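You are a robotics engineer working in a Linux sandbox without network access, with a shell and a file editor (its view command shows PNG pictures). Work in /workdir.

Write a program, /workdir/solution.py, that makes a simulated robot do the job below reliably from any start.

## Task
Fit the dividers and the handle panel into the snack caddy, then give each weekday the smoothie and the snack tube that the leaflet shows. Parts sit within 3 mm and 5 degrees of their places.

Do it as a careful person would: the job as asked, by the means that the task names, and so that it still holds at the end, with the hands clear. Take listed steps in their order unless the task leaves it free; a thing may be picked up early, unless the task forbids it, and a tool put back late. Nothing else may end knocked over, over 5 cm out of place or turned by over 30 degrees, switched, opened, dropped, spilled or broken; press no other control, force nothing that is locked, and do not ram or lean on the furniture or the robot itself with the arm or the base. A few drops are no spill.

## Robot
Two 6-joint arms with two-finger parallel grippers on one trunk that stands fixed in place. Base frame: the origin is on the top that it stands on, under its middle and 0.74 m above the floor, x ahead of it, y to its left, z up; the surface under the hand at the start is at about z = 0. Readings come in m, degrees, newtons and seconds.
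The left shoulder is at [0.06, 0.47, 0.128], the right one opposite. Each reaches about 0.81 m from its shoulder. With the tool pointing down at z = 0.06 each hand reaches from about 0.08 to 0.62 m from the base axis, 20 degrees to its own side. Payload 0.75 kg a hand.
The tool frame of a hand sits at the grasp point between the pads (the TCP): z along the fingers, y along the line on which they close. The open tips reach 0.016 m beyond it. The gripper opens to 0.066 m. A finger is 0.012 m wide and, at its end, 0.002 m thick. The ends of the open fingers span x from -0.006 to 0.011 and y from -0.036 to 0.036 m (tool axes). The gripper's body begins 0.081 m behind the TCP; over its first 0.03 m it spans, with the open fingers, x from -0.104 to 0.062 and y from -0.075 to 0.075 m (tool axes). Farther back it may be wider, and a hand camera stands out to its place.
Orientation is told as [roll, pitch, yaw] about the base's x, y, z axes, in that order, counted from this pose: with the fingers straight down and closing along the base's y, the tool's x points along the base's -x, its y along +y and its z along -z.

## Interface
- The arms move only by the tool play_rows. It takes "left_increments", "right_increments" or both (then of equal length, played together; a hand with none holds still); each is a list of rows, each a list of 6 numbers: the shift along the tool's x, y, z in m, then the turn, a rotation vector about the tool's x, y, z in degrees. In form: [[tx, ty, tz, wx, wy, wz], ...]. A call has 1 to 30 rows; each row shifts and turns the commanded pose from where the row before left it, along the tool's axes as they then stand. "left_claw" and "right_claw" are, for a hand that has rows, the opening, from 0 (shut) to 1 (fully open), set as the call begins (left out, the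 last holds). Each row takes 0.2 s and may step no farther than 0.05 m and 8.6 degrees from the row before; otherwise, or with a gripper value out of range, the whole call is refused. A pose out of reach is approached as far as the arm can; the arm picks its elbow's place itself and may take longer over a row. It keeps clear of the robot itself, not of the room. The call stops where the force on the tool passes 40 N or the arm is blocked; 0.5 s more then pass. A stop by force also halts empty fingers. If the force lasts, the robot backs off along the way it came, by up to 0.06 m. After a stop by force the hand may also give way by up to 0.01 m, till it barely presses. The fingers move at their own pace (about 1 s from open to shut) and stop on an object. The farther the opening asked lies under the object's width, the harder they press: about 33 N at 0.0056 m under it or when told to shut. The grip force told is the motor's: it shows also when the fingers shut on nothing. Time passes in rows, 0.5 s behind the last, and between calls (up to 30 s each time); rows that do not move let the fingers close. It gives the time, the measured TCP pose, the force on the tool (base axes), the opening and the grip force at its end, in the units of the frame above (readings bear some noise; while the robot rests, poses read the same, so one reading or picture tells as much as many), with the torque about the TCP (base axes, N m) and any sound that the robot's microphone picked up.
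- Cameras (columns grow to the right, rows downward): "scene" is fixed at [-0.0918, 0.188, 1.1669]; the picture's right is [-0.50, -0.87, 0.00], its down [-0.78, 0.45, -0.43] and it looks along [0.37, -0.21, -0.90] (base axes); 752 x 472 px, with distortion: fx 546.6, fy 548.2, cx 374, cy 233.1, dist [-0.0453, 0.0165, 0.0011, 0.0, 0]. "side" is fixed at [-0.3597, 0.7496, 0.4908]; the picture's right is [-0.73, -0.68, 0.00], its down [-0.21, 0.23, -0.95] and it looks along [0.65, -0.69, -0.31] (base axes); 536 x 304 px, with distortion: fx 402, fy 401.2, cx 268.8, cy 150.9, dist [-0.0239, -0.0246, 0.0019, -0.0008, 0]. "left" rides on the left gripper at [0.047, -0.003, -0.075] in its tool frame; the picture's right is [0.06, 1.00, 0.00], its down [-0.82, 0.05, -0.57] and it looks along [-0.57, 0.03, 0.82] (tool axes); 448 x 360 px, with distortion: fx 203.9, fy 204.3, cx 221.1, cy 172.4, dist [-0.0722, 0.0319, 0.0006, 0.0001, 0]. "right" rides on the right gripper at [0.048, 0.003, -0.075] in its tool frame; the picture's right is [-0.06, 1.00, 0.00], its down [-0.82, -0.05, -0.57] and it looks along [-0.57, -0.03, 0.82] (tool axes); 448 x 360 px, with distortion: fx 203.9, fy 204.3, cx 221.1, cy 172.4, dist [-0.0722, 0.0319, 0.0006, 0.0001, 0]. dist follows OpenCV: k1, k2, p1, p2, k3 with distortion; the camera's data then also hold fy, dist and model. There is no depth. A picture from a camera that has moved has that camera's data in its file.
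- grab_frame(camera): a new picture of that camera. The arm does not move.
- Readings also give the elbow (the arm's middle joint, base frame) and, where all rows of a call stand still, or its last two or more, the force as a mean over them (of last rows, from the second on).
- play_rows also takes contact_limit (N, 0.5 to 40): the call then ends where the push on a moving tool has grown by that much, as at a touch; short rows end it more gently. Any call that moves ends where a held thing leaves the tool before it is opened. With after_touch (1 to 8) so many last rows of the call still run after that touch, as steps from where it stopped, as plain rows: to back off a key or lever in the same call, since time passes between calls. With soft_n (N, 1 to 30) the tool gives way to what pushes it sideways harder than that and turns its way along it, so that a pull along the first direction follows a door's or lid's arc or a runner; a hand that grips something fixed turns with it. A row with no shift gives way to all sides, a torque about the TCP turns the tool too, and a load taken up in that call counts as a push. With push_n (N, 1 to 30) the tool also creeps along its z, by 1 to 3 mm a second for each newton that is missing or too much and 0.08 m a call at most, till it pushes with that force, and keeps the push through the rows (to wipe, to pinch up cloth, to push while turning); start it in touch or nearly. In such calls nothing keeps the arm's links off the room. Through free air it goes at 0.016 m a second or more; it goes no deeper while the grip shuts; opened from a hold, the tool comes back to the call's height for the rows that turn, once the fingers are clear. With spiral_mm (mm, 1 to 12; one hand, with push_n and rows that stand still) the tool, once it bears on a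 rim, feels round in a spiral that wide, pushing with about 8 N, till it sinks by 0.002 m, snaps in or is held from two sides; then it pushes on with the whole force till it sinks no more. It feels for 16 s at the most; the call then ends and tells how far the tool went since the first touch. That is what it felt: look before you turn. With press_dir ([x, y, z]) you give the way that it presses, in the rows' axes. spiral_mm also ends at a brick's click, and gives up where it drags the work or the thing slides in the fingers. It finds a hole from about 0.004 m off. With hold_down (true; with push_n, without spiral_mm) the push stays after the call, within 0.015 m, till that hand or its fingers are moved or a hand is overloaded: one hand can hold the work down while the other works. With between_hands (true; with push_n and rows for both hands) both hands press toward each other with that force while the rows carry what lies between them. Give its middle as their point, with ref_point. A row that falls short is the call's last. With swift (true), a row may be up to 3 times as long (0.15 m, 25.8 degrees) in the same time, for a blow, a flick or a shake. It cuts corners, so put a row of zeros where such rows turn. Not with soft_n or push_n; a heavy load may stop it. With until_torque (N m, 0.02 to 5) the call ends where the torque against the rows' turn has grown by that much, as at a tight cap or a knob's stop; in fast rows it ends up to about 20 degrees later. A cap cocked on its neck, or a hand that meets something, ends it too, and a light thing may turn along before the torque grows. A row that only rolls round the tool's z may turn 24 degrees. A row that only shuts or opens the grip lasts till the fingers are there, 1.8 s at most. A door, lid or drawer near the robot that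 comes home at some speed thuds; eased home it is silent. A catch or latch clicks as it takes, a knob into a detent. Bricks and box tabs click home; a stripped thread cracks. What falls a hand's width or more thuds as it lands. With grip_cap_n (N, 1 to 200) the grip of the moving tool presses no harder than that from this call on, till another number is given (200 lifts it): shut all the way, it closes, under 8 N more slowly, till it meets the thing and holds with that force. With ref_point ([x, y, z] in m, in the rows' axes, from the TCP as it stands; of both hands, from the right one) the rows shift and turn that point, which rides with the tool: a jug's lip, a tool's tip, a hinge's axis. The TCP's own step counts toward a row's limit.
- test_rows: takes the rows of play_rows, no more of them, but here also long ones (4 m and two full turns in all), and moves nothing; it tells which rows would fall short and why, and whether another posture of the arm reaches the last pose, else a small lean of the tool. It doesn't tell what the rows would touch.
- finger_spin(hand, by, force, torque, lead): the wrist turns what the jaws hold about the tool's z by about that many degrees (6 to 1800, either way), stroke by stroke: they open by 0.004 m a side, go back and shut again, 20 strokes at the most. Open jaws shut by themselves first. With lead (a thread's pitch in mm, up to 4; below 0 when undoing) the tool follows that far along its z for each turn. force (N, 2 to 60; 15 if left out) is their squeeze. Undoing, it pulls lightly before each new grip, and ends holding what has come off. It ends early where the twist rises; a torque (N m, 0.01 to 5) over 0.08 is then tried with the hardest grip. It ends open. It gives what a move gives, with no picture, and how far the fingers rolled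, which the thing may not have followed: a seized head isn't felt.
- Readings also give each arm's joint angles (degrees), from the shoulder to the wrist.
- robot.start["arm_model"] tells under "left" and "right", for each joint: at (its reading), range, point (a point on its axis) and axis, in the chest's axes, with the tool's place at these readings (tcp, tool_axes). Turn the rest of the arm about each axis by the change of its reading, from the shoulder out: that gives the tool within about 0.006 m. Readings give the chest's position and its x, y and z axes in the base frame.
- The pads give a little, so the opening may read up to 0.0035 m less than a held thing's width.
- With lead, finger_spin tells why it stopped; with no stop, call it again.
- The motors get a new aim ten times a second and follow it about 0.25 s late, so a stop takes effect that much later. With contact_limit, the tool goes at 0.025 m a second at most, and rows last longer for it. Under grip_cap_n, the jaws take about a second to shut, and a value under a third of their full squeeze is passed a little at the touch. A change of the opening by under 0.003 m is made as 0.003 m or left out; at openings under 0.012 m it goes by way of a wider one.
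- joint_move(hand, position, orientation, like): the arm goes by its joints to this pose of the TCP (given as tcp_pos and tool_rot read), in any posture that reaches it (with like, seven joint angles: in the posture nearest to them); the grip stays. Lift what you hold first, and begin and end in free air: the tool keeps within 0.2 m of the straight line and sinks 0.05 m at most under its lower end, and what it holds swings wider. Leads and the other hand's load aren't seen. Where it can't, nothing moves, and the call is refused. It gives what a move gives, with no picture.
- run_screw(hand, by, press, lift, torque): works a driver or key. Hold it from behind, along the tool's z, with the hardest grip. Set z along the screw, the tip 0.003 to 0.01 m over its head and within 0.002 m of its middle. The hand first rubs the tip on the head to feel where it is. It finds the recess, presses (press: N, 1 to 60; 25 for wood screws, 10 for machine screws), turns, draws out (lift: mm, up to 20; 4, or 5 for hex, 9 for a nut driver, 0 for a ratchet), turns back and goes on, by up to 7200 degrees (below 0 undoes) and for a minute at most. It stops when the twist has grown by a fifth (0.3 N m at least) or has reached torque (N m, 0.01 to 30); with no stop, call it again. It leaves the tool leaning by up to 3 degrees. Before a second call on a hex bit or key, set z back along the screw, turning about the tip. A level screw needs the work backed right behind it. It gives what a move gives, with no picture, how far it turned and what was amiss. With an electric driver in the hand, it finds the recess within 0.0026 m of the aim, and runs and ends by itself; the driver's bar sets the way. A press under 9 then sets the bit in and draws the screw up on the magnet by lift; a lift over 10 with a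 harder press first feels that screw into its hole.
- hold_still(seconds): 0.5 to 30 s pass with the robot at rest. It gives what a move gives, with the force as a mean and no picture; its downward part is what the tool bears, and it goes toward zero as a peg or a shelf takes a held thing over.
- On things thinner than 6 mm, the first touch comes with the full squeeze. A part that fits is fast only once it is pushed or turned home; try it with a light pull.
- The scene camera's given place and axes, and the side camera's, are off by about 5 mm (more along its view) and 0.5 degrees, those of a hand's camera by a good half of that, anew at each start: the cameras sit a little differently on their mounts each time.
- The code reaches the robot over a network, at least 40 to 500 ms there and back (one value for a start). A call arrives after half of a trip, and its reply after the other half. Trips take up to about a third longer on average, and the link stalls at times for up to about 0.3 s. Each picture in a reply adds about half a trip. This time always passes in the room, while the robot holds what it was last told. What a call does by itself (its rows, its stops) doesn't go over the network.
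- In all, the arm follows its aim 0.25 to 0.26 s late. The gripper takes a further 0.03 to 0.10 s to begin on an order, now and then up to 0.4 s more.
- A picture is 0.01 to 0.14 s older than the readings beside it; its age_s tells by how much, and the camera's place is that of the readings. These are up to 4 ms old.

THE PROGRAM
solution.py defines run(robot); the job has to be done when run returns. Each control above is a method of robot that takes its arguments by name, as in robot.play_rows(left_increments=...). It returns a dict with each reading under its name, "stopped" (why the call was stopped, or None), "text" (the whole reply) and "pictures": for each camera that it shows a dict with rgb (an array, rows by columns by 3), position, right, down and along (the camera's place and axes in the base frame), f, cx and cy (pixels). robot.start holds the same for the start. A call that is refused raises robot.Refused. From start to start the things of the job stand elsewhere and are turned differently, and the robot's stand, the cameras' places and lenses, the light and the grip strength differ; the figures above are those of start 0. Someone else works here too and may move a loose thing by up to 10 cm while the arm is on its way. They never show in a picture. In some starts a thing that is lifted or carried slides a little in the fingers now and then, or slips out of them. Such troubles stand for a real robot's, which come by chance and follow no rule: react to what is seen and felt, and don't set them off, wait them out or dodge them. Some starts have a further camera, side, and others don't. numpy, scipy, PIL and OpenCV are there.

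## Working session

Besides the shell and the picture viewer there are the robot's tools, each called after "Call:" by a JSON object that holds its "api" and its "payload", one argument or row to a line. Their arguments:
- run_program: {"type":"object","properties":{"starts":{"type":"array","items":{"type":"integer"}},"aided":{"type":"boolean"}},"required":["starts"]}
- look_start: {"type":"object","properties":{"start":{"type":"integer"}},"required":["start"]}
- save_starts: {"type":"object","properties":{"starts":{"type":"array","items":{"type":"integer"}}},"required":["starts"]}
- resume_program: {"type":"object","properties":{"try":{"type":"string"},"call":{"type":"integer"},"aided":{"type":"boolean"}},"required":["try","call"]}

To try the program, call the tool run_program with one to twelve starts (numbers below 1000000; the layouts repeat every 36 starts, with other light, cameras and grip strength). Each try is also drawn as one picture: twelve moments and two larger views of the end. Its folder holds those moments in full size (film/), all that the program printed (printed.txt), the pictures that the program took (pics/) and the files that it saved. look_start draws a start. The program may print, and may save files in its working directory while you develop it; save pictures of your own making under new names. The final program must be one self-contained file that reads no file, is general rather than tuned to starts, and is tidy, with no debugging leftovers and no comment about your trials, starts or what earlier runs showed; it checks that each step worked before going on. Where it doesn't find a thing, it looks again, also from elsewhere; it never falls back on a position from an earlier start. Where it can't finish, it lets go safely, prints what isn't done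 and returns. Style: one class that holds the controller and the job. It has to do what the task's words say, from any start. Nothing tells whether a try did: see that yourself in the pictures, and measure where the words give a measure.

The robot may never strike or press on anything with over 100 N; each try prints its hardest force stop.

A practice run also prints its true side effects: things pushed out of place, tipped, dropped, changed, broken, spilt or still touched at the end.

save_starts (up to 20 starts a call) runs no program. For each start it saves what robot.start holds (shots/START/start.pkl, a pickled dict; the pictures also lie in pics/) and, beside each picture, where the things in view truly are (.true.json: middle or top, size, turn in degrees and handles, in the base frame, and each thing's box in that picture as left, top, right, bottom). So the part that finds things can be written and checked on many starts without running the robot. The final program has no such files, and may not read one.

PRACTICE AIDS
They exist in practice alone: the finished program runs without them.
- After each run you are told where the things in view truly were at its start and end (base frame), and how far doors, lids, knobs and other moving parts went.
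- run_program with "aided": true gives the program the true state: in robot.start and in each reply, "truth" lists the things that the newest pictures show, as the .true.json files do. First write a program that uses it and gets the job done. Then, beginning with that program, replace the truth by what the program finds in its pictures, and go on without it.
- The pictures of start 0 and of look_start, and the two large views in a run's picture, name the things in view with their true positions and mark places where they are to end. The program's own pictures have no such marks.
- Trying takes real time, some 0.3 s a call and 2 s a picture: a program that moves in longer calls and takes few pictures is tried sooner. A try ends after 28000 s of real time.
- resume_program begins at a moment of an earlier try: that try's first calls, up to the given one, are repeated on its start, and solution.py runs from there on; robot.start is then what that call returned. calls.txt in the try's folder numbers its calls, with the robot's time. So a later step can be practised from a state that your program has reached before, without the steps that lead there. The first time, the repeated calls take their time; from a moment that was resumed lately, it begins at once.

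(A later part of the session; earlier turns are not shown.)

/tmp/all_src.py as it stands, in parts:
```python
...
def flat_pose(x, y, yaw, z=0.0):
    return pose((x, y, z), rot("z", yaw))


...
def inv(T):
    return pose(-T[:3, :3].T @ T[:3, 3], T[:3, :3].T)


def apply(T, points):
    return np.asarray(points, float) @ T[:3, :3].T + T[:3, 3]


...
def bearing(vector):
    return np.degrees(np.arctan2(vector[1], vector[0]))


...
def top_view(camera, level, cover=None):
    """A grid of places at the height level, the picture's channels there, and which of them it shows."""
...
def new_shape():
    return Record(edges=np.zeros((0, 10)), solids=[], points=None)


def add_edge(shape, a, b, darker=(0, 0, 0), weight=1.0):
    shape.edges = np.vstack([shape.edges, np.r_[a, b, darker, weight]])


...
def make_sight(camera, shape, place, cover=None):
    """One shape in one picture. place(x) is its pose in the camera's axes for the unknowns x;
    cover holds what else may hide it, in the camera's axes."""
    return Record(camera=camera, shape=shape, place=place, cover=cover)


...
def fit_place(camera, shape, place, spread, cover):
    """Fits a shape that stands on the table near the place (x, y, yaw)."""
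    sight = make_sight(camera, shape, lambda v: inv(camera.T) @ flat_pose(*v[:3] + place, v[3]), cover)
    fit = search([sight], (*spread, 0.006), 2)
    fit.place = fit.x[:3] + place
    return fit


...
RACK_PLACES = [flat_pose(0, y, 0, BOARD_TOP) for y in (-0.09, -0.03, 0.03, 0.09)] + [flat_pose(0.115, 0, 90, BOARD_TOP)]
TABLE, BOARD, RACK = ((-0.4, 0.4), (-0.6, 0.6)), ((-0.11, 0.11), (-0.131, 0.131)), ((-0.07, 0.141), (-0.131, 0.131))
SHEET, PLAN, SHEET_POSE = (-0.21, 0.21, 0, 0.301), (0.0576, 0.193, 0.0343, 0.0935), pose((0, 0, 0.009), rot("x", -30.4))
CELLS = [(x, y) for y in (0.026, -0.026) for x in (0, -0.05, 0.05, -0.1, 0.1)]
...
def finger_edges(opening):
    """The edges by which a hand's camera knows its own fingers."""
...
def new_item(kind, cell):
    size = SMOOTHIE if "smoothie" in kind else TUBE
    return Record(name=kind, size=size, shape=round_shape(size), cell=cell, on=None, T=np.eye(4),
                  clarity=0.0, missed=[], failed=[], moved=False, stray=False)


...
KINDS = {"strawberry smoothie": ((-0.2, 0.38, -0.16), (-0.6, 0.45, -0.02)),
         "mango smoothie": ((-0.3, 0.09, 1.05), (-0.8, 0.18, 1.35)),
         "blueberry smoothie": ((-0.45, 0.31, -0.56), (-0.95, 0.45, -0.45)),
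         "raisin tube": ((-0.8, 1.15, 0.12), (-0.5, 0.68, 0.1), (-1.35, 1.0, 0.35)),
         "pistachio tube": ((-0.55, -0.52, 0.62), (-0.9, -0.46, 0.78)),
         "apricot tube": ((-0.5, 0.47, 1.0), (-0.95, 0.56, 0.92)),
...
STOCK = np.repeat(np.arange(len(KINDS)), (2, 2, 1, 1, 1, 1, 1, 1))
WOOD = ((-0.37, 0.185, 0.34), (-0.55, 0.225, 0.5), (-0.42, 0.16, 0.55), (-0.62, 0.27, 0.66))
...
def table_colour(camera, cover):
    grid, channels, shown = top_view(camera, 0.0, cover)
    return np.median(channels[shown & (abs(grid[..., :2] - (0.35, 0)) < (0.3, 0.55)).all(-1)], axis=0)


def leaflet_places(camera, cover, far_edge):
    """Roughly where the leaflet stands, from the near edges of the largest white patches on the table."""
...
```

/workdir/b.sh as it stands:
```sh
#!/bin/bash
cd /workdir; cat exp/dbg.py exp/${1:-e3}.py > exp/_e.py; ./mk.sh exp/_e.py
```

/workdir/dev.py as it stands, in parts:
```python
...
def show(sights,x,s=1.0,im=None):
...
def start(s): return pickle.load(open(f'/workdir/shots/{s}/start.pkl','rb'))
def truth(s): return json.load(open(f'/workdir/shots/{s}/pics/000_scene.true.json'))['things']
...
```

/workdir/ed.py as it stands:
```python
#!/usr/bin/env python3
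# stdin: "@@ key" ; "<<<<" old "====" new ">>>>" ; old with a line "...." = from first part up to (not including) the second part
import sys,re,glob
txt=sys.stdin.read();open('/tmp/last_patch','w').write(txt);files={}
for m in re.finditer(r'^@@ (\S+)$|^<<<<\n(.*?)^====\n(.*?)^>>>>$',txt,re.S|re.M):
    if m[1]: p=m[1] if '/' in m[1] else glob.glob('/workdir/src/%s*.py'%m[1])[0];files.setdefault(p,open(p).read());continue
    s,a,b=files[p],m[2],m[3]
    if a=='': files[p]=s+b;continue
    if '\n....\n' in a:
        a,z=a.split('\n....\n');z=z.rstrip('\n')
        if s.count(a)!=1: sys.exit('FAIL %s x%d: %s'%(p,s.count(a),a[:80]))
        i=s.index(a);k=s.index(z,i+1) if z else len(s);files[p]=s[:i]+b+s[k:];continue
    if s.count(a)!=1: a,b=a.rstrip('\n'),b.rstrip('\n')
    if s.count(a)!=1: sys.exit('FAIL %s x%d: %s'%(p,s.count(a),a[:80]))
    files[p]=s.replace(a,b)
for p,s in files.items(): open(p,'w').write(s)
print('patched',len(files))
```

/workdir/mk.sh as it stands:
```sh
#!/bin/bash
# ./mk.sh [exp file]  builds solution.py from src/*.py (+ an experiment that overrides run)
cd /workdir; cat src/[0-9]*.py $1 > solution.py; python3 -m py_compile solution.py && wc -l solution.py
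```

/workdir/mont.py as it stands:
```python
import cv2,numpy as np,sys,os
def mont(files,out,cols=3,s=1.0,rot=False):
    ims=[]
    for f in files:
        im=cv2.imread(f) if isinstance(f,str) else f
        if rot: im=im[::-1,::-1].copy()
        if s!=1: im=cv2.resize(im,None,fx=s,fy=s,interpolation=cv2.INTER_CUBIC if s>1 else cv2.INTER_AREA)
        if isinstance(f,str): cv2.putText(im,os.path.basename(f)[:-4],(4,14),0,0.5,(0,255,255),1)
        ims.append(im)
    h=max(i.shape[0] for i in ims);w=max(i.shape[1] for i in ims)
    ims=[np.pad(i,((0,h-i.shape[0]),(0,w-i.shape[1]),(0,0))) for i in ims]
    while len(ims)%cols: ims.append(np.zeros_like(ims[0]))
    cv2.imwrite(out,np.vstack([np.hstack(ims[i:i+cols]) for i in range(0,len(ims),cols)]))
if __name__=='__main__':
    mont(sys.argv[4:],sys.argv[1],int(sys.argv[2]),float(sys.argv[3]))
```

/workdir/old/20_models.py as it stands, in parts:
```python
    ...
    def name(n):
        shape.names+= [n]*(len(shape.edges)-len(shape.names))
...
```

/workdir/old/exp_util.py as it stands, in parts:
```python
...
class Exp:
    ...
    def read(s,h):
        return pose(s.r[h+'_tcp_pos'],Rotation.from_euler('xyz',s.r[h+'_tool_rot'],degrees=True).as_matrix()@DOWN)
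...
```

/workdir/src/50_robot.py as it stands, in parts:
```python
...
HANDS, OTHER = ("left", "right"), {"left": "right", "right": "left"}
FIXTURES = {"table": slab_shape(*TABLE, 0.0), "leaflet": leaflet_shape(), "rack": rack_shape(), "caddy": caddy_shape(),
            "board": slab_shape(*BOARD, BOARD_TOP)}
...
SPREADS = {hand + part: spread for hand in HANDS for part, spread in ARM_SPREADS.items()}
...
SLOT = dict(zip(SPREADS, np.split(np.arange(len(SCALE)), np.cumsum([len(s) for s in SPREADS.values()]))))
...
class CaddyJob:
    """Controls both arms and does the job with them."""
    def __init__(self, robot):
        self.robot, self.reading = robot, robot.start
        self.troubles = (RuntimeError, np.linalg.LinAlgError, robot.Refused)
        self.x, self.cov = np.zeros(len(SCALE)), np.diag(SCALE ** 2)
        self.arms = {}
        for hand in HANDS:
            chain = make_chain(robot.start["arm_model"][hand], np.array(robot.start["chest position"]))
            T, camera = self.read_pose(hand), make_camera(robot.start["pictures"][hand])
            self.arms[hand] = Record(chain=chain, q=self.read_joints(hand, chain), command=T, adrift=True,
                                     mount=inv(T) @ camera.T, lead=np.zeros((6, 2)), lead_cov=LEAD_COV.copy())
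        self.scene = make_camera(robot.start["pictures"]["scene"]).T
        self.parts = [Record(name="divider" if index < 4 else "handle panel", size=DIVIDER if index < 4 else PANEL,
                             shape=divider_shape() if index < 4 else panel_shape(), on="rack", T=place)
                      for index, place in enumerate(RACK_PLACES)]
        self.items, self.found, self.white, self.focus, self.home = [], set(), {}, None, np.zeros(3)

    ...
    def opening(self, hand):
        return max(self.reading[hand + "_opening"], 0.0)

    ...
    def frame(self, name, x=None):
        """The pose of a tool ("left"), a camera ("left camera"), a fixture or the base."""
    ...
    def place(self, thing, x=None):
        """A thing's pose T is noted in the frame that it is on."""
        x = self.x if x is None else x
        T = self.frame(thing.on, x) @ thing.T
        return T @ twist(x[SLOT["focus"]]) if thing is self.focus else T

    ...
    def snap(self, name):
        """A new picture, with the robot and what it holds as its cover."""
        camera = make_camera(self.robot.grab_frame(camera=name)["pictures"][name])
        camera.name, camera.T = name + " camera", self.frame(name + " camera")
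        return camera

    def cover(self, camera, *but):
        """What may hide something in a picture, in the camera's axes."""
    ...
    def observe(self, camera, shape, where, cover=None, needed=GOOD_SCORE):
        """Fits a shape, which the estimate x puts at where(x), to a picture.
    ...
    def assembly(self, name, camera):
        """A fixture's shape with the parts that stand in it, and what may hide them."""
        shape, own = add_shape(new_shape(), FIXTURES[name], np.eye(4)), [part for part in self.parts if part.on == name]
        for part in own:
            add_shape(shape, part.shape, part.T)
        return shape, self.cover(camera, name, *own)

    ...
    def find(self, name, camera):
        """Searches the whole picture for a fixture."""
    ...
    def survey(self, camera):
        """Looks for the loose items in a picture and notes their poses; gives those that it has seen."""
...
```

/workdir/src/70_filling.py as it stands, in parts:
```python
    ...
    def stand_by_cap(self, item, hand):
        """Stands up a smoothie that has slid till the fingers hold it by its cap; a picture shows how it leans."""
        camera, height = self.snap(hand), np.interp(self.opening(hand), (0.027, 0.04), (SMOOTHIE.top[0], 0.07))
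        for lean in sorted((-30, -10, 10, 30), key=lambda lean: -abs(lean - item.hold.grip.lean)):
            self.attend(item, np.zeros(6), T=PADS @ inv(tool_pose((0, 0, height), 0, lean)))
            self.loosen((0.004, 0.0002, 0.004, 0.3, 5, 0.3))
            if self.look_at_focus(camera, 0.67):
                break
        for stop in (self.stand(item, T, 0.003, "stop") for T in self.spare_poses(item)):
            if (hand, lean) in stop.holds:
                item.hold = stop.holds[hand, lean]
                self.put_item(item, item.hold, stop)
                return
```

```bash
cd /workdir && cat > t83.py <<'E'
# start-up on saved starts, from the start pictures alone
exec(open("dev.py").read())
k=int(sys.argv[1])
for s in ([122016]+list(range(600001,600101)))[k::2]:
    st=start(s);tr=truth(s);R=Record(start=st,Refused=KeyError,grab_frame=lambda camera:st)
    j=CaddyJob(R);msg=[]
    j.find('table',j.snap('scene'))
    for n in('table','leaflet','rack','caddy'):
        if not j.find(n,j.snap('scene')): msg.append('no '+n)
    for n in('scene',*HANDS):
        c=j.snap(n);j.white[c.name]=table_colour(c,j.cover(c))-np.float32(WOOD[0])
        if not np.isfinite(j.white[c.name]).all(): msg.append('white '+n)
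        if n in HANDS and not j.observe(c,finger_edges(j.opening(n)),lambda x:j.frame(n,x),needed=0.7): msg.append('fingers '+n)
    t=[t for t in tr if 'caddy' in t['name']]
    if t and 'caddy' in j.found:
        d=np.linalg.norm(j.x[SLOT['caddy']][:2]-t[0]['centre'][:2])
        if d>0.035: msg.append('caddy off %.0f'%(d*1e3))
    t=[t for t in tr if 'panel' in t['name']]
    if t and 'rack' in j.found:
        d=np.linalg.norm(j.place(j.parts[4])[:2,3]-t[0]['centre'][:2])
        if d>0.035: msg.append('rack off %.0f'%(d*1e3))
    j.items=[new_item(list(KINDS)[i],c) for i,c in zip(STOCK,CELLS)]
    if j.survey(j.snap('scene')):
        if not j.find('board',j.snap('scene')): msg.append('no board')
        j.survey(j.snap('scene'))
    miss=0
    for it in j.items:
        if not it.on: miss+=1;continue
        P=j.place(it);m=apply(P,(0,0,it.size.height/2));d=min([np.linalg.norm(m-t['centre']) for t in tr if t['name']==it.name],default=9)
        if d>0.04 and it.clarity>=1.15: msg.append('%s off %.0f c%.2f'%(it.name[:3],d*1e3,it.clarity))
    seen=sum('smoothie' in t['name'] or 'tube' in t['name'] for t in tr)
    if miss-(10-seen)>2: msg.append('missed %d of %d'%(miss-(10-seen),seen))
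    lying=sum(t['tilt']>45 for t in tr)
    if lying>3: msg.append('lying %d'%lying)
    if msg: print(s,msg,flush=True)
print('done')
E
(python3 t83.py 0 > /tmp/t83_0.txt 2>&1 & sleep 3; python3 t83.py 1 > /tmp/t83_1.txt 2>&1; wait); cat /tmp/t83_?.txt
```

```text
600016 ['missed 4 of 10']
600020 ['missed 3 of 10']
600034 ['lying 4']
600036 ['no rack']
600038 ['missed 5 of 10']
600044 ['missed 3 of 10']
600056 ['caddy off 50', 'rack off 51', 'str off 58 c1.60', 'man off 51 c1.24', 'blu off 51 c1.19', 'pis off 50 c1.48', 'cas off 49 c1.52', 'alm off 52 c1.19']
600066 ['no leaflet']
600070 ['lying 4']
600088 ['missed 3 of 10']
600092 ['no rack', 'alm off 497 c1.23']
done
600009 ['missed 4 of 10']
600023 ['missed 5 of 10']
600053 ['missed 4 of 10']
600055 ['missed 6 of 10']
600065 ['missed 10 of 10']
600069 ['no caddy', 'missed 10 of 10']
600077 ['missed 4 of 10']
done
```

```bash
cd /workdir && cat > t84.py <<'E'
exec(open("dev.py").read())
ims=[]
for s in map(int,sys.argv[1:]):
    st=start(s);tr=truth(s);R=Record(start=st,Refused=KeyError,grab_frame=lambda camera:st)
    j=CaddyJob(R);print(s,st['pictures']['scene']['position'],[t['centre'] for t in tr if 'panel' in t['name'] or 'caddy' in t['name']])
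    for n in('table','table','leaflet','rack','caddy'):
        print(' ',n,j.find(n,j.snap('scene')),j.x[SLOT[n]],j.x[SLOT['scene']])
    c=j.snap('scene');im=None;print('  white',table_colour(c,j.cover(c))-np.float32(WOOD[0]))
    for n in j.found:
        sh,cov=j.assembly(n,c);im=show([make_sight(c,sh,lambda _:inv(c.T)@j.frame(n),cov)],None,1,im)
    ims.append(im)
cv2.imwrite('v/m.png',np.vstack([np.hstack(ims[:2]),np.hstack(ims[2:4])]) if len(ims)>2 else np.hstack(ims))
E
python3 t84.py 600056 600065 600069 600066
```

```text
600056 [ 0.461 -0.336  1.481] [[0.308, -0.01, 0.028], [0.408, 0.252, 0.072]]
  table True [ 0.253  0.009 -0.022] [-0.001  0.002  0.018  0.601  1.522 -0.451]
  table True [ 0.251  0.014 -0.016] [-0.001  0.002  0.02   0.779  1.586 -0.48 ]
  leaflet True [  0.495   0.062 -86.03 ] [-0.001  0.002  0.02   0.817  1.485 -0.459]
  rack True [ 0.299  0.303 -0.007] [-0.001  0.002  0.019  0.771  1.461 -0.455]
  caddy True [ 0.316  0.04  10.493] [-0.001  0.002  0.019  0.742  1.457 -0.454]
  white [5.233 0.033 0.005]
600065 [0.232 0.08  1.157] [[0.22, -0.003, 0.028], [0.408, 0.252, 0.072]]
  table True [ 0.348 -0.05  -0.056] [-0.     0.     0.006  0.015  0.064 -0.23 ]
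  table True [ 0.348 -0.05  -0.029] [-0.     0.     0.006  0.028  0.074 -0.255]
  leaflet True [  0.499  -0.094 -95.275] [-0.     0.     0.005  0.025  0.288 -0.277]
  rack True [0.288 0.251 0.083] [-0.     0.     0.005  0.036  0.313 -0.278]
  caddy True [  0.214  -0.004 -12.093] [-0.     0.     0.005  0.036  0.315 -0.278]
  white [5.298 0.086 0.078]
600069 [0.283 0.015 1.122] [[0.348, -0.049, 0.028], [0.408, 0.252, 0.072]]
  table True [ 0.348 -0.049 -0.035] [ 0.     0.    -0.001  0.363 -0.264 -0.114]
  table True [ 0.348 -0.05  -0.019] [ 0.     0.    -0.001  0.396 -0.284 -0.126]
  leaflet True [  0.5    -0.058 -92.892] [ 0.     0.    -0.001  0.414 -0.256 -0.128]
  rack True [0.29  0.25  0.084] [ 0.     0.    -0.001  0.456 -0.195 -0.135]
  caddy False [0. 0. 0.] [ 0.     0.    -0.001  0.456 -0.195 -0.135]
  white [5.078 0.064 0.118]
600066 [-0.104  0.112  1.138] [[0.234, 0.017, 0.028], [0.408, 0.252, 0.072]]
  table True [ 0.347 -0.047  0.122] [-0.    -0.002 -0.011  0.259  0.435  0.338]
  table True [ 0.346 -0.048  0.068] [-0.    -0.002 -0.011  0.25   0.475  0.388]
  leaflet False [0. 0. 0.] [-0.    -0.002 -0.011  0.25   0.475  0.388]
  rack True [0.291 0.252 0.308] [-0.    -0.002 -0.011  0.236  0.502  0.382]
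  caddy True [  0.232   0.017 -11.034] [-0.    -0.002 -0.011  0.236  0.494  0.383]
  white [5.279 0.077 0.089]
```

View /workdir/v/m.png

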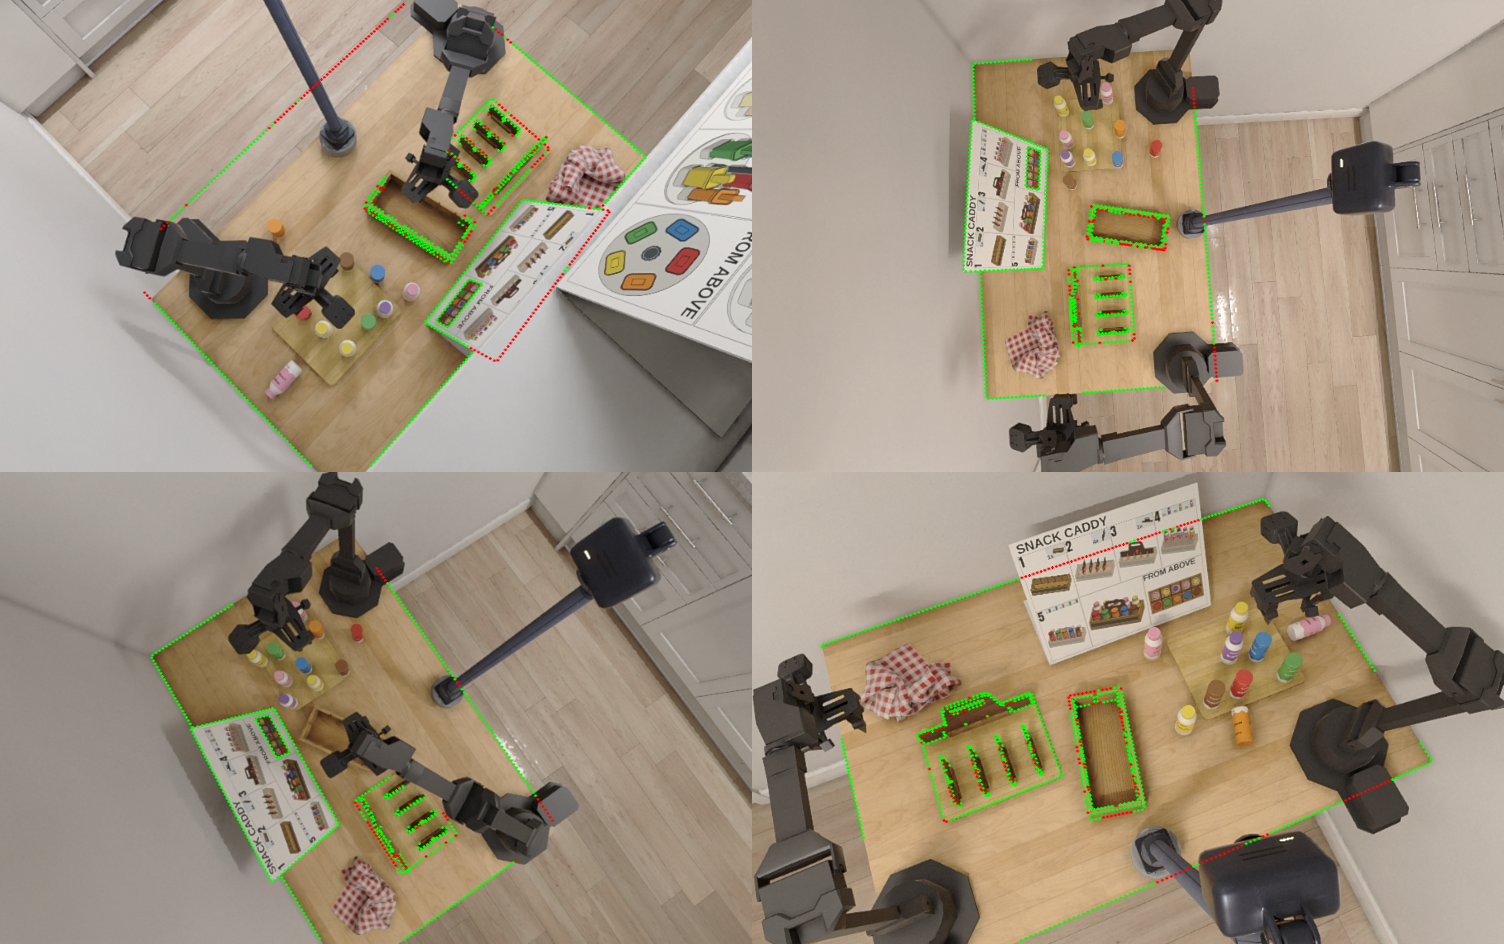

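```bash
cd /workdir && grep -n "def slab_shape" -A12 src/*.py | cut -d- -f3-; grep -n "^TABLE\|^SHEET\|TABLE, " src/2*.py; sed -n '/def leaflet_shape/,/^def [a-z_]*(.*/p' src/20_models.py; cat src/30_scene.py; sed -n '/^def search/,$p' src/10_vision.py
```

```text
src/20_models.py:87:def slab_shape(xs, ys, top, weight=1.0):
    """A board or the table, known by the edges of its top."""
    shape = new_shape()
    corners = [(xs[0], ys[0], top), (xs[1], ys[0], top), (xs[1], ys[1], top), (xs[0], ys[1], top)]
    for a, b in zip(corners, corners[1:] + corners[:1]):
        add_edge(shape, a, b, weight=weight)
    return shape


@lru_cache(None)
def rack_shape():
    """The board with the rails between which the dividers and the panel stand."""
    shape = add_shape(new_shape(), slab_shape(*RACK, BOARD_TOP, 0.3), np.eye(4))
src/20_models.py:14:TABLE, BOARD, RACK = ((-0.4, 0.4), (-0.6, 0.6)), ((-0.11, 0.11), (-0.131, 0.131)), ((-0.07, 0.141), (-0.131, 0.131))
src/20_models.py:15:SHEET, PLAN, SHEET_POSE = (-0.21, 0.21, 0, 0.301), (0.0576, 0.193, 0.0343, 0.0935), pose((0, 0, 0.009), rot("x", -30.4))
def leaflet_shape():
    sheet = new_shape()
    for (x0, x1, z0, z1), inward, weight in ((SHEET, -1, 1), (PLAN, 1, 2)):
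        corners = np.array([(x0, 0, z0), (x1, 0, z0), (x1, 0, z1), (x0, 0, z1)])
        for a, b in zip(corners, np.roll(corners, -1, 0)):
            add_edge(sheet, a, b, inward * (corners.mean(0) - (a + b) / 2), weight)
    add_block(sheet, SHEET[:2], (0.001, 0.004), SHEET[2:])
    return add_shape(new_shape(), sheet, SHEET_POSE)


def plan_points(x, y):


# ---------------------------------------------------------------- colours
# Shades are given in a camera's three channels, counted from the leaflet's white.

KINDS = {"strawberry smoothie": ((-0.2, 0.38, -0.16), (-0.6, 0.45, -0.02)),
         "mango smoothie": ((-0.3, 0.09, 1.05), (-0.8, 0.18, 1.35)),
         "blueberry smoothie": ((-0.45, 0.31, -0.56), (-0.95, 0.45, -0.45)),
         "raisin tube": ((-0.8, 1.15, 0.12), (-0.5, 0.68, 0.1), (-1.35, 1.0, 0.35)),
         "pistachio tube": ((-0.55, -0.52, 0.62), (-0.9, -0.46, 0.78)),
         "apricot tube": ((-0.5, 0.47, 1.0), (-0.95, 0.56, 0.92)),
         "cashew tube": ((-0.45, -0.6, -0.42), (-1.0, -0.4, -0.27)),
         "almond tube": ((-0.78, 0.39, 0.48), (-0.55, 0.28, 0.33), (-1.2, 0.56, 0.44))}
STOCK = np.repeat(np.arange(len(KINDS)), (2, 2, 1, 1, 1, 1, 1, 1))
WOOD = ((-0.37, 0.185, 0.34), (-0.55, 0.225, 0.5), (-0.42, 0.16, 0.55), (-0.62, 0.27, 0.66))
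WHITE = ((-0.15, 0.0, 0.01), (-0.45, 0.07, 0.16))
DARK = ((-1.6, 0.05, 0.05), (-1.4, -0.02, -0.25), (-1.15, 0.29, 0.21), (-1.5, 0.33, 0.26), (-1.85, 0.31, 0.19))
PAPER, TO_CHANNELS = np.float32((5.25, 0.07, 0.1)), np.float32(((1 / 3,) * 3, (1.2, -1.2, 0), (0, 1.2, -1.2))).T


def in_plain_light(colours, white):
    """Colours as they would be in a light in which the given white looks like PAPER, counted from that."""
    rgb, seen, plain = (np.exp(shade @ np.linalg.inv(TO_CHANNELS)) - BLACK for shade in (colours, white, PAPER))
    return np.log(np.maximum(rgb, 0) * plain / seen + BLACK) @ TO_CHANNELS - PAPER


def colour_shares(colours, white):
    """How much each colour is like each of the kinds, like wood and like white."""
    def likeness(brightness, *tint):
        strength = np.hypot(*tint)
        spreads = np.array([0.28, 0.05 + 0.18 * strength, 0.03 + 0.05 * strength])
        scaled = (balanced - np.float32([brightness, *tint])) @ np.float32(rot("x", bearing(tint)) / spreads)
        return (1 + (scaled ** 2).sum(-1) / 8) ** -5 / np.float32(spreads.prod())

    balanced, palette = in_plain_light(colours, white), (*KINDS.values(), WOOD, WHITE, DARK)
    shares = np.stack([sum(likeness(*shade) for shade in shades) for shades in palette], -1)
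    return shares[..., :-1] / (shares.sum(-1, keepdims=True) + 1e-3)


def table_colour(camera, cover):
    grid, channels, shown = top_view(camera, 0.0, cover)
    return np.median(channels[shown & (abs(grid[..., :2] - (0.35, 0)) < (0.3, 0.55)).all(-1)], axis=0)


def leaflet_places(camera, cover, far_edge):
    """Roughly where the leaflet stands, from the near edges of the largest white patches on the table."""
    grid, channels, shown = top_view(camera, SHEET_POSE[2, 3], cover)
    relative = channels - table_colour(camera, cover)
    paper = shown & (relative[..., 0] > -0.15) & (relative[..., 1:].sum(2) < -0.25) & (abs(grid[..., 1]) < 0.5)
    paper &= (grid[..., 0] > 0) & (grid[..., 0] < far_edge - 0.03)
    _, labels, stats, _ = cv2.connectedComponentsWithStats(cv2.erode(paper.astype(np.uint8), np.ones((3, 3))))
    places = []
    for label in 1 + np.argsort(-stats[1:, cv2.CC_STAT_AREA])[:2]:
        patch, edges = grid[labels == label], []
        for yaw in np.arange(-135, -44, 1.5):
            local = patch @ rot("z", yaw)
            for level in np.percentile(local[:, 1], (0.2, 1.5), method="lower"):
                along = local[abs(local[:, 1] - level - 0.004) < 0.006, 0]
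                edges.append((len(along), *(rot("z", yaw) @ (along.mean(), level - 0.004, 0))[:2], yaw))
        places.append(max(edges)[1:])
    return places


# ---------------------------------------------------------------- finding items by their colours
# A stance is x, y and z of an item's middle, then the heading and the tilt of its axis from foot to cap.

def item_pose(size, stance):
    R = rot("z", stance[3] if stance[4] else 0) @ rot("y", stance[4])
    return pose(stance[:3] - R[:, 2] * size.height / 2, R)


def resting_height(size, angle):
    return np.where(angle, size.radius, size.height / 2)


def stance_axes(stances):
    heading, angle = np.radians(stances[:, 3:].T)
    return np.c_[np.sin(angle) * np.cos(heading), np.sin(angle) * np.sin(heading), np.cos(angle)]


def stance_of(size, T):
    """The stance for a pose, made upright or lying if it nearly is."""
    angle = next((angle for angle in (0, 90) if abs(tilt(T) - angle) < 9), tilt(T))
    return np.r_[apply(T, (0, 0, size.height / 2)), bearing(T[:, 2]), angle]


def level_pose(size, T):
    return item_pose(size, stance_of(size, T))


def apart(A, B):
    """How far the foot or the cap of an item goes from the pose A to the pose B."""
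    ends = [(0, 0, 0), (0, 0, 0.09)]
    return np.linalg.norm(apply(A, ends) - apply(B, ends), axis=1).max()


def surface_patches(size):
    """Patches of an item, with x toward the eye: place, area seen from the side and from the cap, and role
    (0 coloured, 1 white, 2 the space beside it)."""
    patches = []
    for z0, r0, z1, r1, white in size.bands:
        count, slope = int(np.ceil((z1 - z0) / 0.012)), (r0 - r1) / (z1 - z0)
        for share in (np.arange(count) + 0.5) / count:
            z, r, area = z0 + share * (z1 - z0), r0 + share * (r1 - r0), (z1 - z0) / count * r0 * 0.55
            patches += [(r * np.cos(a), r * np.sin(a), z, np.cos(a) * area, slope * area, white)
                        for a in np.arange(-2, 3) * 0.55]
            patches += [(0, side * (r + 0.007), z, area, area / 2, 2) for side in (-1, 1)]
    for z, r, facing, white in ((0, size.radius, -1, True), (size.height, size.bands[-1][3], 1, False)):
        patches += [(*point, 0, facing * 0.4 * r * r, white) for point in ring(0.7 * r, z, 8)]
    return np.array(patches, float)


def kind_paint(camera, shares, item, cover, twins):
    """Where a picture has an item's colour, but for that of its twins (points on them). The seeds are spread over these
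    patches; the evidence holds what each pixel tells for each role, and how deep the cover lies there."""
    own, wood, white = shares[..., list(KINDS).index(item.name)].copy(), shares[..., -2], shares[..., -1]
    for points in twins:
        cv2.fillConvexPoly(own, cv2.convexHull(np.int32(project(camera, points).clip(-2000, 2000))), 0.0)
    seeds, smooth = [], cv2.GaussianBlur(own, (0, 0), 2.0)
    while len(seeds) < 300 and smooth.max() > 0.35:
        seeds.append(np.unravel_index(smooth.argmax(), smooth.shape)[::-1])
        radius = camera.K[0, 0] * 0.015 / np.linalg.norm(on_level(camera, seeds[-1:], 0.04)[0] - camera.T[:3, 3])
        cv2.circle(smooth, tuple(map(int, seeds[-1])), int(np.clip(radius, 6, 40)), 0.0, -1)
    evidence = np.dstack([own - 0.7 * wood - 0.2 * white, 0.6 * white - 0.4 * wood - 0.4 * own, -0.6 * own,
                          depth_map(camera, cover)])
    return Record(camera=camera, size=item.size, cover=cover, seeds=seeds, evidence=evidence)


def paint_match(paint, stances, showing):
    """For many stances of an item, how many pixels speak for it, and their share of those that it should fill.
    Showing is the share of an item that is expected to be in sight."""
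    camera, patches, axes = paint.camera, surface_patches(paint.size), stance_axes(stances)
    to_eye = camera.T[:3, 3] - stances[:, :3]
    axial = (to_eye * axes).sum(1, keepdims=True)
    toward = to_eye - axial * axes
    radial = np.linalg.norm(toward, axis=1, keepdims=True) + 1e-9
    frames = np.stack([toward / radial, np.cross(axes, toward / radial), axes], 1)
    local = apply(inv(camera.T), stances[:, None, :3] + (patches[:, :3] - (0, 0, paint.size.height / 2)) @ frames)
    areas = np.maximum(radial * patches[:, 3] + axial * patches[:, 4], 0)
    areas = areas * camera.K[0, 0] ** 2 / np.hypot(radial, axial) ** 3
    roles, pixels = patches[:, 5].astype(int), to_pixels(camera, local)
    values = pick(paint.evidence, pixels)
    shown = areas * (local[..., 2] < values[..., 3] + 0.004)
    match = (values[:, np.arange(len(roles)), roles] * in_picture(camera, pixels, 0) * shown).sum(1)
    expected, shown = showing * areas[:, roles < 2].sum(1), shown[:, roles < 2].sum(1)
    match[(stances[:, 2] < 0) | (shown < 0.6 * expected)] = -1e6
    return match, match / np.maximum(shown, expected)


def item_guesses(paint, height, resting, count, noted):
    """The noted stances and those that best explain a colour's patches; a resting item stands or lies, another may be
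    anyhow. height(stances) tells how high their middles would be, nan where no item can be."""
    def value(stances):
        stances[:, 2] = np.nan_to_num(height(stances), nan=-1)
        return paint_match(paint, stances, 1.0 if resting else 0.5)

    def rated(stances):
        shares = value(stances)[1]
        return [(share, item_pose(paint.size, stance)) for share, stance in zip(shares, stances) if share > 0.15]

    rng, found = np.random.default_rng(0), []
    spread = np.array((1, 1, 0, 1500, 0) if resting else (1, 1, 1.5, 1500, 1000))
    for angle in () if not paint.seeds else (0, 90) if resting else (0, 45, 90, 135, 180):
        levels = (0.05, 0.08, 0.11) if not resting else (0.035, 0.06) if angle else (0.04, 0.06, 0.08, 0.1)
        stances = np.array([(*point, heading, angle) for z in levels for point in on_level(paint.camera, paint.seeds, z)
                            for heading in (range(0, 360, 30) if angle % 180 else (0,))])
        for number, step in ((80, 0.01), (50, 0.005), (40, 0.0025), (40, 0.0012)):
            order = np.argsort(-value(stances)[0])[:number]
            tries = stances[order, None] + rng.normal(size=(len(order), 12, 5)) * step * spread
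            tries[:, 0] = stances[order]
            stances = tries[np.arange(len(tries)), value(tries.reshape(-1, 5))[0].reshape(len(tries), -1).argmax(1)]
        found += rated(stances)
    distinct = []
    for guess in sorted(found, key=lambda guess: -guess[0]):
        if all(apart(guess[1], other[1]) > 0.018 for other in distinct):
            distinct.append(guess)
    return distinct[:count] + (rated(np.array(noted)) if noted else [])


def sighting(paint, share, T, resting):
    """Lays an item's outline on a picture, starting from the pose T at which that share of its colour is seen."""
    camera, size, middle = paint.camera, paint.size, apply(T, (0, 0, paint.size.height / 2))

    def moved(v):
        return pose(middle) @ twist(v) @ pose(-middle) @ T

    shape = round_shape(size, apply(inv(T), camera.T[:3, 3]))
    sights = [make_sight(camera, shape, lambda v: inv(camera.T) @ moved(v), paint.cover)]
    if resting:
        fit = refine(sights, (0.004, 0.004, 0.002, 0.01, 0.01, 4))
    else:
        fit = search(sights, (0.005, 0.005, 0.01, 6, 6, 6))
    outline = fit.score * min(1, fit.support / 15)
    return Record(T=level_pose(size, moved(fit.x)), ray=middle + fit.x[:3] - camera.T[:3, 3], outline=outline,
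                  worth=min(share, 0.7) + outline - 0.3 * (not resting))


def clash(a, b):
    """Whether two sightings, each of an item along a ray from the eye, cannot both be true."""
    in_line = np.linalg.norm(np.cross(a.ray, b.ray)) < 0.03 * np.linalg.norm(b.ray)
    return a.item is b.item or np.linalg.norm(a.ray - b.ray) < 0.03 or (in_line and a.item.name == b.item.name)
def search(sights, spread, count=3):
    """Like refine, but the shapes may lie far from where they are expected."""
    spread = np.array(spread, float)
    fits = [refine(sights, spread, x, ((2.0, 1.4), (1.2, 0.9))) for x in (None, *guesses(sights, spread, count))]
    return refine(sights, spread, max(fits, key=lambda fit: fit.merit).x, ((1.2, 0.9, 0.8),))


def likely_places(camera, shape, level, cover, room, turns=360, count=8):
    """Places (x, y, yaw) at which a picture has a shape's square-set edges of the height level,
    anywhere that room(points) is above zero."""
    grid, channels, shown = top_view(camera, level, cover)
    shown &= room(grid.reshape(-1, 3)).reshape(shown.shape) > 0
    power, angle = edge_field(channels)
    lines = [e for e in shape.edges if max(abs(e[2] - level), abs(e[5] - level)) < 0.002]
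    rim, peaks, places = 76, [], []
    for yaw in np.arange(0, 90, 3.0):
        maps = [edge_nearness((power * shown, angle), np.radians(90 * k - yaw), 1.4) for k in (0, 1)]
        for quarter in range(turns // 90):
            R, total = rot("z", yaw + 90 * quarter), np.zeros(np.subtract(shown.shape, 2 * rim), np.float32)
            for e in lines:
                way = e[3:6] - e[:3]
                steps, nearness = int(np.linalg.norm(way) / 0.012), maps[(quarter + (abs(way[1]) > abs(way[0]))) % 2]
                for k in range(steps):
                    i, j = np.round((R @ (e[:3] + way * (k + 0.5) / steps))[:2] / CELL).astype(int) + rim
                    total += nearness[i:i + total.shape[0], j:j + total.shape[1]]
            for _ in range(2):
                i, j = np.unravel_index(total.argmax(), total.shape)
                peaks.append((total[i, j], *grid[i + rim, j + rim, :2], yaw + 90 * quarter))
                cv2.circle(total, (int(j), int(i)), 8, -1.0, -1)
    for _, x, y, yaw in sorted(peaks, reverse=True):
        if all(np.hypot(x - a, y - b) > 0.012 or abs(wrap(yaw - c, turns)) > 8 for a, b, c in places):
            places.append((x, y, yaw))
    return places[:count]


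def fit_place(camera, shape, place, spread, cover):
    """Fits a shape that stands on the table near the place (x, y, yaw)."""
    sight = make_sight(camera, shape, lambda v: inv(camera.T) @ flat_pose(*v[:3] + place, v[3]), cover)
    fit = search([sight], (*spread, 0.006), 2)
    fit.place = fit.x[:3] + place
    return fit
```

```bash
cd /workdir && cat > t85.py <<'E'
exec(open("dev.py").read())
k=int(sys.argv[1]);out={}
def table(w):
    sh=new_shape();c=[(-.4,-.6,0),(.4,-.6,0),(.4,.6,0),(-.4,.6,0)]
    for a,b,v in zip(c,c[1:]+c[:1],(1,w,1,1)):
        if v: add_edge(sh,a,b,weight=v)
    return sh
for s in (list(range(36))+[122016]+list(range(600001,600101)))[k::2]:
    st=start(s);tr=truth(s);R=Record(start=st,Refused=KeyError,grab_frame=lambda camera:st)
    for w in(1,0.3,0):
        FIXTURES['table']=table(w);j=CaddyJob(R);c=j.snap('scene');ok=j.find('table',c) and j.find('table',c)
        t=[t for t in tr if 'panel' in t['name']][0];p=np.array(t['centre'])
        P=flat_pose(*p[:2],t['yaw'])@inv(RACK_PLACES[4]);sh,cov=j.assembly('rack',c)
        f=fit_place(c,sh,np.array([*P[:2,3],bearing(P[:,0])]),(0.02,0.02,1),cov)
        out[s,w]=np.r_[ok,j.x[SLOT['table']][:2],np.linalg.norm(j.x[SLOT['scene']]/SPREADS['scene']),np.hypot(*f.x[:2]),f.score]
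pickle.dump(out,open('/tmp/t85_%d.pkl'%k,'wb'))
E
(python3 t85.py 0 & sleep 3; python3 t85.py 1; wait); python3 - <<'E'
import pickle,numpy as np
np.set_printoptions(precision=3,suppress=True,linewidth=160)
o={**pickle.load(open('/tmp/t85_0.pkl','rb')),**pickle.load(open('/tmp/t85_1.pkl','rb'))}
for w in(1,0.3,0):
    a=np.array([v for (s,k),v in o.items() if k==w]);print(w,np.percentile(a[:,4],[50,90,100]))
    for (s,k),v in o.items():
        if k==w and (not v[0] or min(abs(v[1]-.348),abs(v[1]-.298))>.015 or abs(v[2]+.048)>.015 or v[4]>0.018): print('  ',s,v)
E
```

```text
1 [0.005 0.009 0.051]
   600020 [ 1.     0.332 -0.046  0.937  0.013  0.504]
   600056 [1.    0.251 0.014 3.645 0.051 0.45 ]
   600009 [ 1.     0.274 -0.053  0.754  0.009  0.469]
0.3 [0.005 0.009 0.014]
0 [0.006 0.012 0.049]
   14 [ 1.     0.363 -0.061  0.768  0.02   0.442]
   16 [ 1.     0.247 -0.023  3.953  0.049  0.503]
   600028 [ 1.     0.197 -0.039  1.033  0.009  0.546]
   600050 [ 1.     0.352 -0.068  1.154  0.016  0.485]
   600084 [ 1.     0.339 -0.03   1.041  0.014  0.449]
   600005 [ 1.     0.346 -0.032  0.674  0.013  0.539]
   600007 [ 1.     0.355 -0.028  1.165  0.019  0.473]
   600021 [ 1.     0.266 -0.056  0.756  0.007  0.548]
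   600067 [1.    0.269 0.072 0.37  0.013 0.536]
```

```bash
cd /workdir && cat > t86.py <<'E'
exec(open("dev.py").read())
st=start(600066);R=Record(start=st,Refused=KeyError,grab_frame=lambda camera:st)
j=CaddyJob(R);c=j.snap('scene');j.find('table',c);j.find('table',c)
sh,cov=j.assembly('leaflet',c)
for p in leaflet_places(c,cov,j.frame('table')[0,3]+0.4):
    f=fit_place(c,sh,p,(0.008,0.025,2.0),cov);print(np.array(p),f.place,f.score,f.support)
grid,ch,shown=top_view(c,SHEET_POSE[2,3],cov);rel=ch-table_colour(c,cov)
paper=shown&(rel[...,0]>-0.15)&(rel[...,1:].sum(2)<-0.25)&(abs(grid[...,1])<0.5)&(grid[...,0]>0)&(grid[...,0]<0.72)
cv2.imwrite('v/m.png',np.hstack([np.clip(rel[...,0]*100+150,0,255),paper*120+135*cv2.erode(paper.astype(np.uint8),np.ones((3,3)))]).astype(np.uint8))
E
python3 t86.py
```

```text
[  0.476  -0.28  -64.5  ] [  0.471  -0.274 -66.537] 0.1402033686456837 28.601487203719472
[  0.353  -0.371 -45.   ] [  0.354  -0.372 -43.995] 0.1729603673669328 29.05734171764471
```

View /workdir/v/m.png

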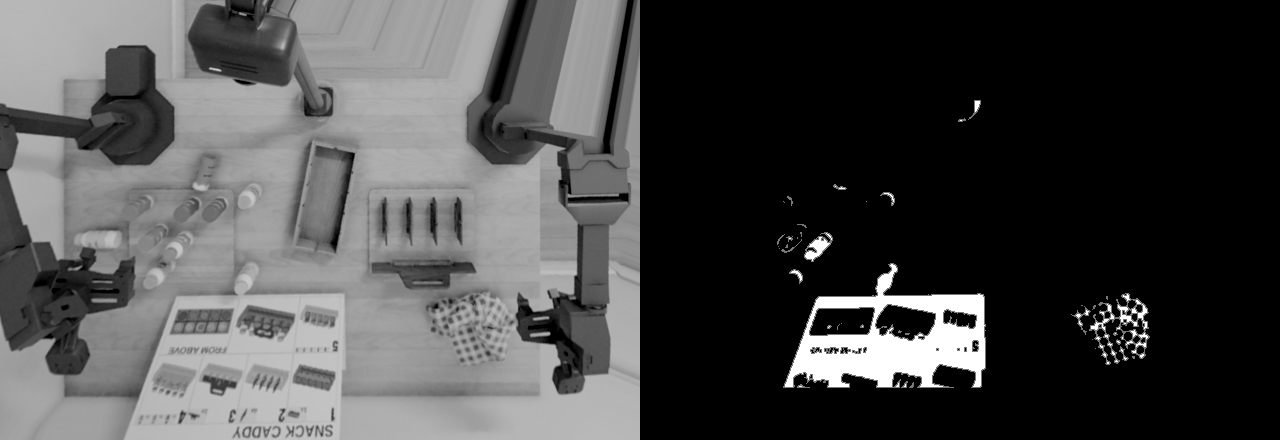

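```bash
cd /workdir && grep -n "slab_shape(" src/*.py | cut -c1-150; rm -rf old/src_c2; cp -r src old/src_c2; ./ed.py <<'E'
@@ 20
<<<<
def slab_shape(xs, ys, top, weight=1.0):
====
def slab_shape(xs, ys, top, weights=1.0):
>>>>
<<<<
    for a, b in zip(corners, corners[1:] + corners[:1]):
        add_edge(shape, a, b, weight=weight)
    return shape


@lru_cache(None)
def rack_shape():
====
    for a, b, weight in zip(corners, corners[1:] + corners[:1], np.broadcast_to(weights, 4)):
        add_edge(shape, a, b, weight=weight)
    return shape


def table_shape():
    """The far edge counts for less, as the leaflet or something on the wall may hide it."""
    return slab_shape(*TABLE, 0.0, (1.0, 0.3, 1.0, 1.0))


@lru_cache(None)
def rack_shape():
>>>>
@@ 50
<<<<
FIXTURES = {"table": slab_shape(*TABLE, 0.0), "leaflet"
====
FIXTURES = {"table": table_shape(), "leaflet"
>>>>
@@ 30
<<<<
    """Roughly where the leaflet stands, from the near edges of the largest white patches on the table."""
====
    """Roughly where the leaflet stands, from the near edges of the largest white patches on the table.
    A few per cent of a patch may be bottles that stand before it."""
>>>>
<<<<
    for label in 1 + np.argsort(-stats[1:, cv2.CC_STAT_AREA])[:2]:
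====
    for label, per_cents in product(1 + np.argsort(-stats[1:, cv2.CC_STAT_AREA])[:2], ((0.2, 1.5), (3, 4.5, 6))):
>>>>
<<<<
            for level in np.percentile(local[:, 1], (0.2, 1.5), method="lower"):
====
            for level in np.percentile(local[:, 1], per_cents, method="lower"):
>>>>
E
grep -n "^FIXTURES" -A1 src/50_robot.py
cat > t87.py <<'E'
exec(open("dev.py").read())
out={}
for s in list(range(36))+[122016]+list(range(600001,600101)):
    st=start(s);j=CaddyJob(Record(start=st,Refused=KeyError,grab_frame=lambda camera:st))
    r=[j.find(n,j.snap('scene')) for n in('table','table','leaflet','rack','caddy')]
    out[s]=(r[1:],np.array([j.x[SLOT[n]] for n in('table','leaflet','rack','caddy')]))
pickle.dump(out,open(sys.argv[1],'wb'))
E
(python3 t87.py /tmp/new.pkl & SRC=old/src_c2 python3 t87.py /tmp/old.pkl; wait); python3 - <<'E'
import pickle,numpy as np
np.set_printoptions(precision=3,suppress=True,linewidth=160)
a,b=(pickle.load(open('/tmp/%s.pkl'%n,'rb')) for n in('old','new'))
for s in a:
    d=abs(a[s][1]-b[s][1]);d[3,2]=abs((d[3,2]+90)%180-90);d[:,2]/=400
    if a[s][0]!=b[s][0] or d.max()>0.008 or not all(b[s][0]): print(s,a[s][0],b[s][0],d.max(1))
L=np.array([v[1][1] for v in b.values()]);print(L.min(0),L.max(0))
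E
```

```text
src/20_models.py:87:def slab_shape(xs, ys, top, weight=1.0):
src/20_models.py:99:    shape = add_shape(new_shape(), slab_shape(*RACK, BOARD_TOP, 0.3), np.eye(4))
src/50_robot.py:8:FIXTURES = {"table": slab_shape(*TABLE, 0.0), "leaflet": leaflet_shape(), "rack": rack_shape(), "caddy": caddy_shape(),
src/50_robot.py:9:            "board": slab_shape(*BOARD, BOARD_TOP)}
patched 3
8:FIXTURES = {"table": table_shape(), "leaflet": leaflet_shape(), "rack": rack_shape(), "caddy": caddy_shape(),
9-            "board": slab_shape(*BOARD, BOARD_TOP)}
4 [True, True, False, True] [True, True, False, True] [0. 0. 0. 0.]
35 [True, True, False, True] [True, True, False, True] [0. 0. 0. 0.]
600009 [True, True, True, True] [True, True, True, True] [0.065 0.009 0.01  0.01 ]
600036 [True, True, False, True] [True, True, False, True] [0.001 0.001 0.    0.001]
600056 [True, True, True, True] [True, True, True, True] [0.096 0.041 0.042 0.04 ]
600066 [True, False, True, True] [True, True, True, True] [0.002 0.483 0.001 0.001]
600069 [True, True, True, False] [True, True, True, False] [0.001 0.001 0.001 0.   ]
600092 [True, True, False, True] [True, True, False, True] [0. 0. 0. 0.]
[  0.454  -0.156 -99.46 ] [  0.535   0.051 -80.612]
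```

```bash
cd /workdir && ./mk.sh && cp solution.py old/solution_clean_d.py && rm -rf old/src_d && cp -r src old/src_d && ./b.sh
```

```text
2366 solution.py
2498 solution.py
```

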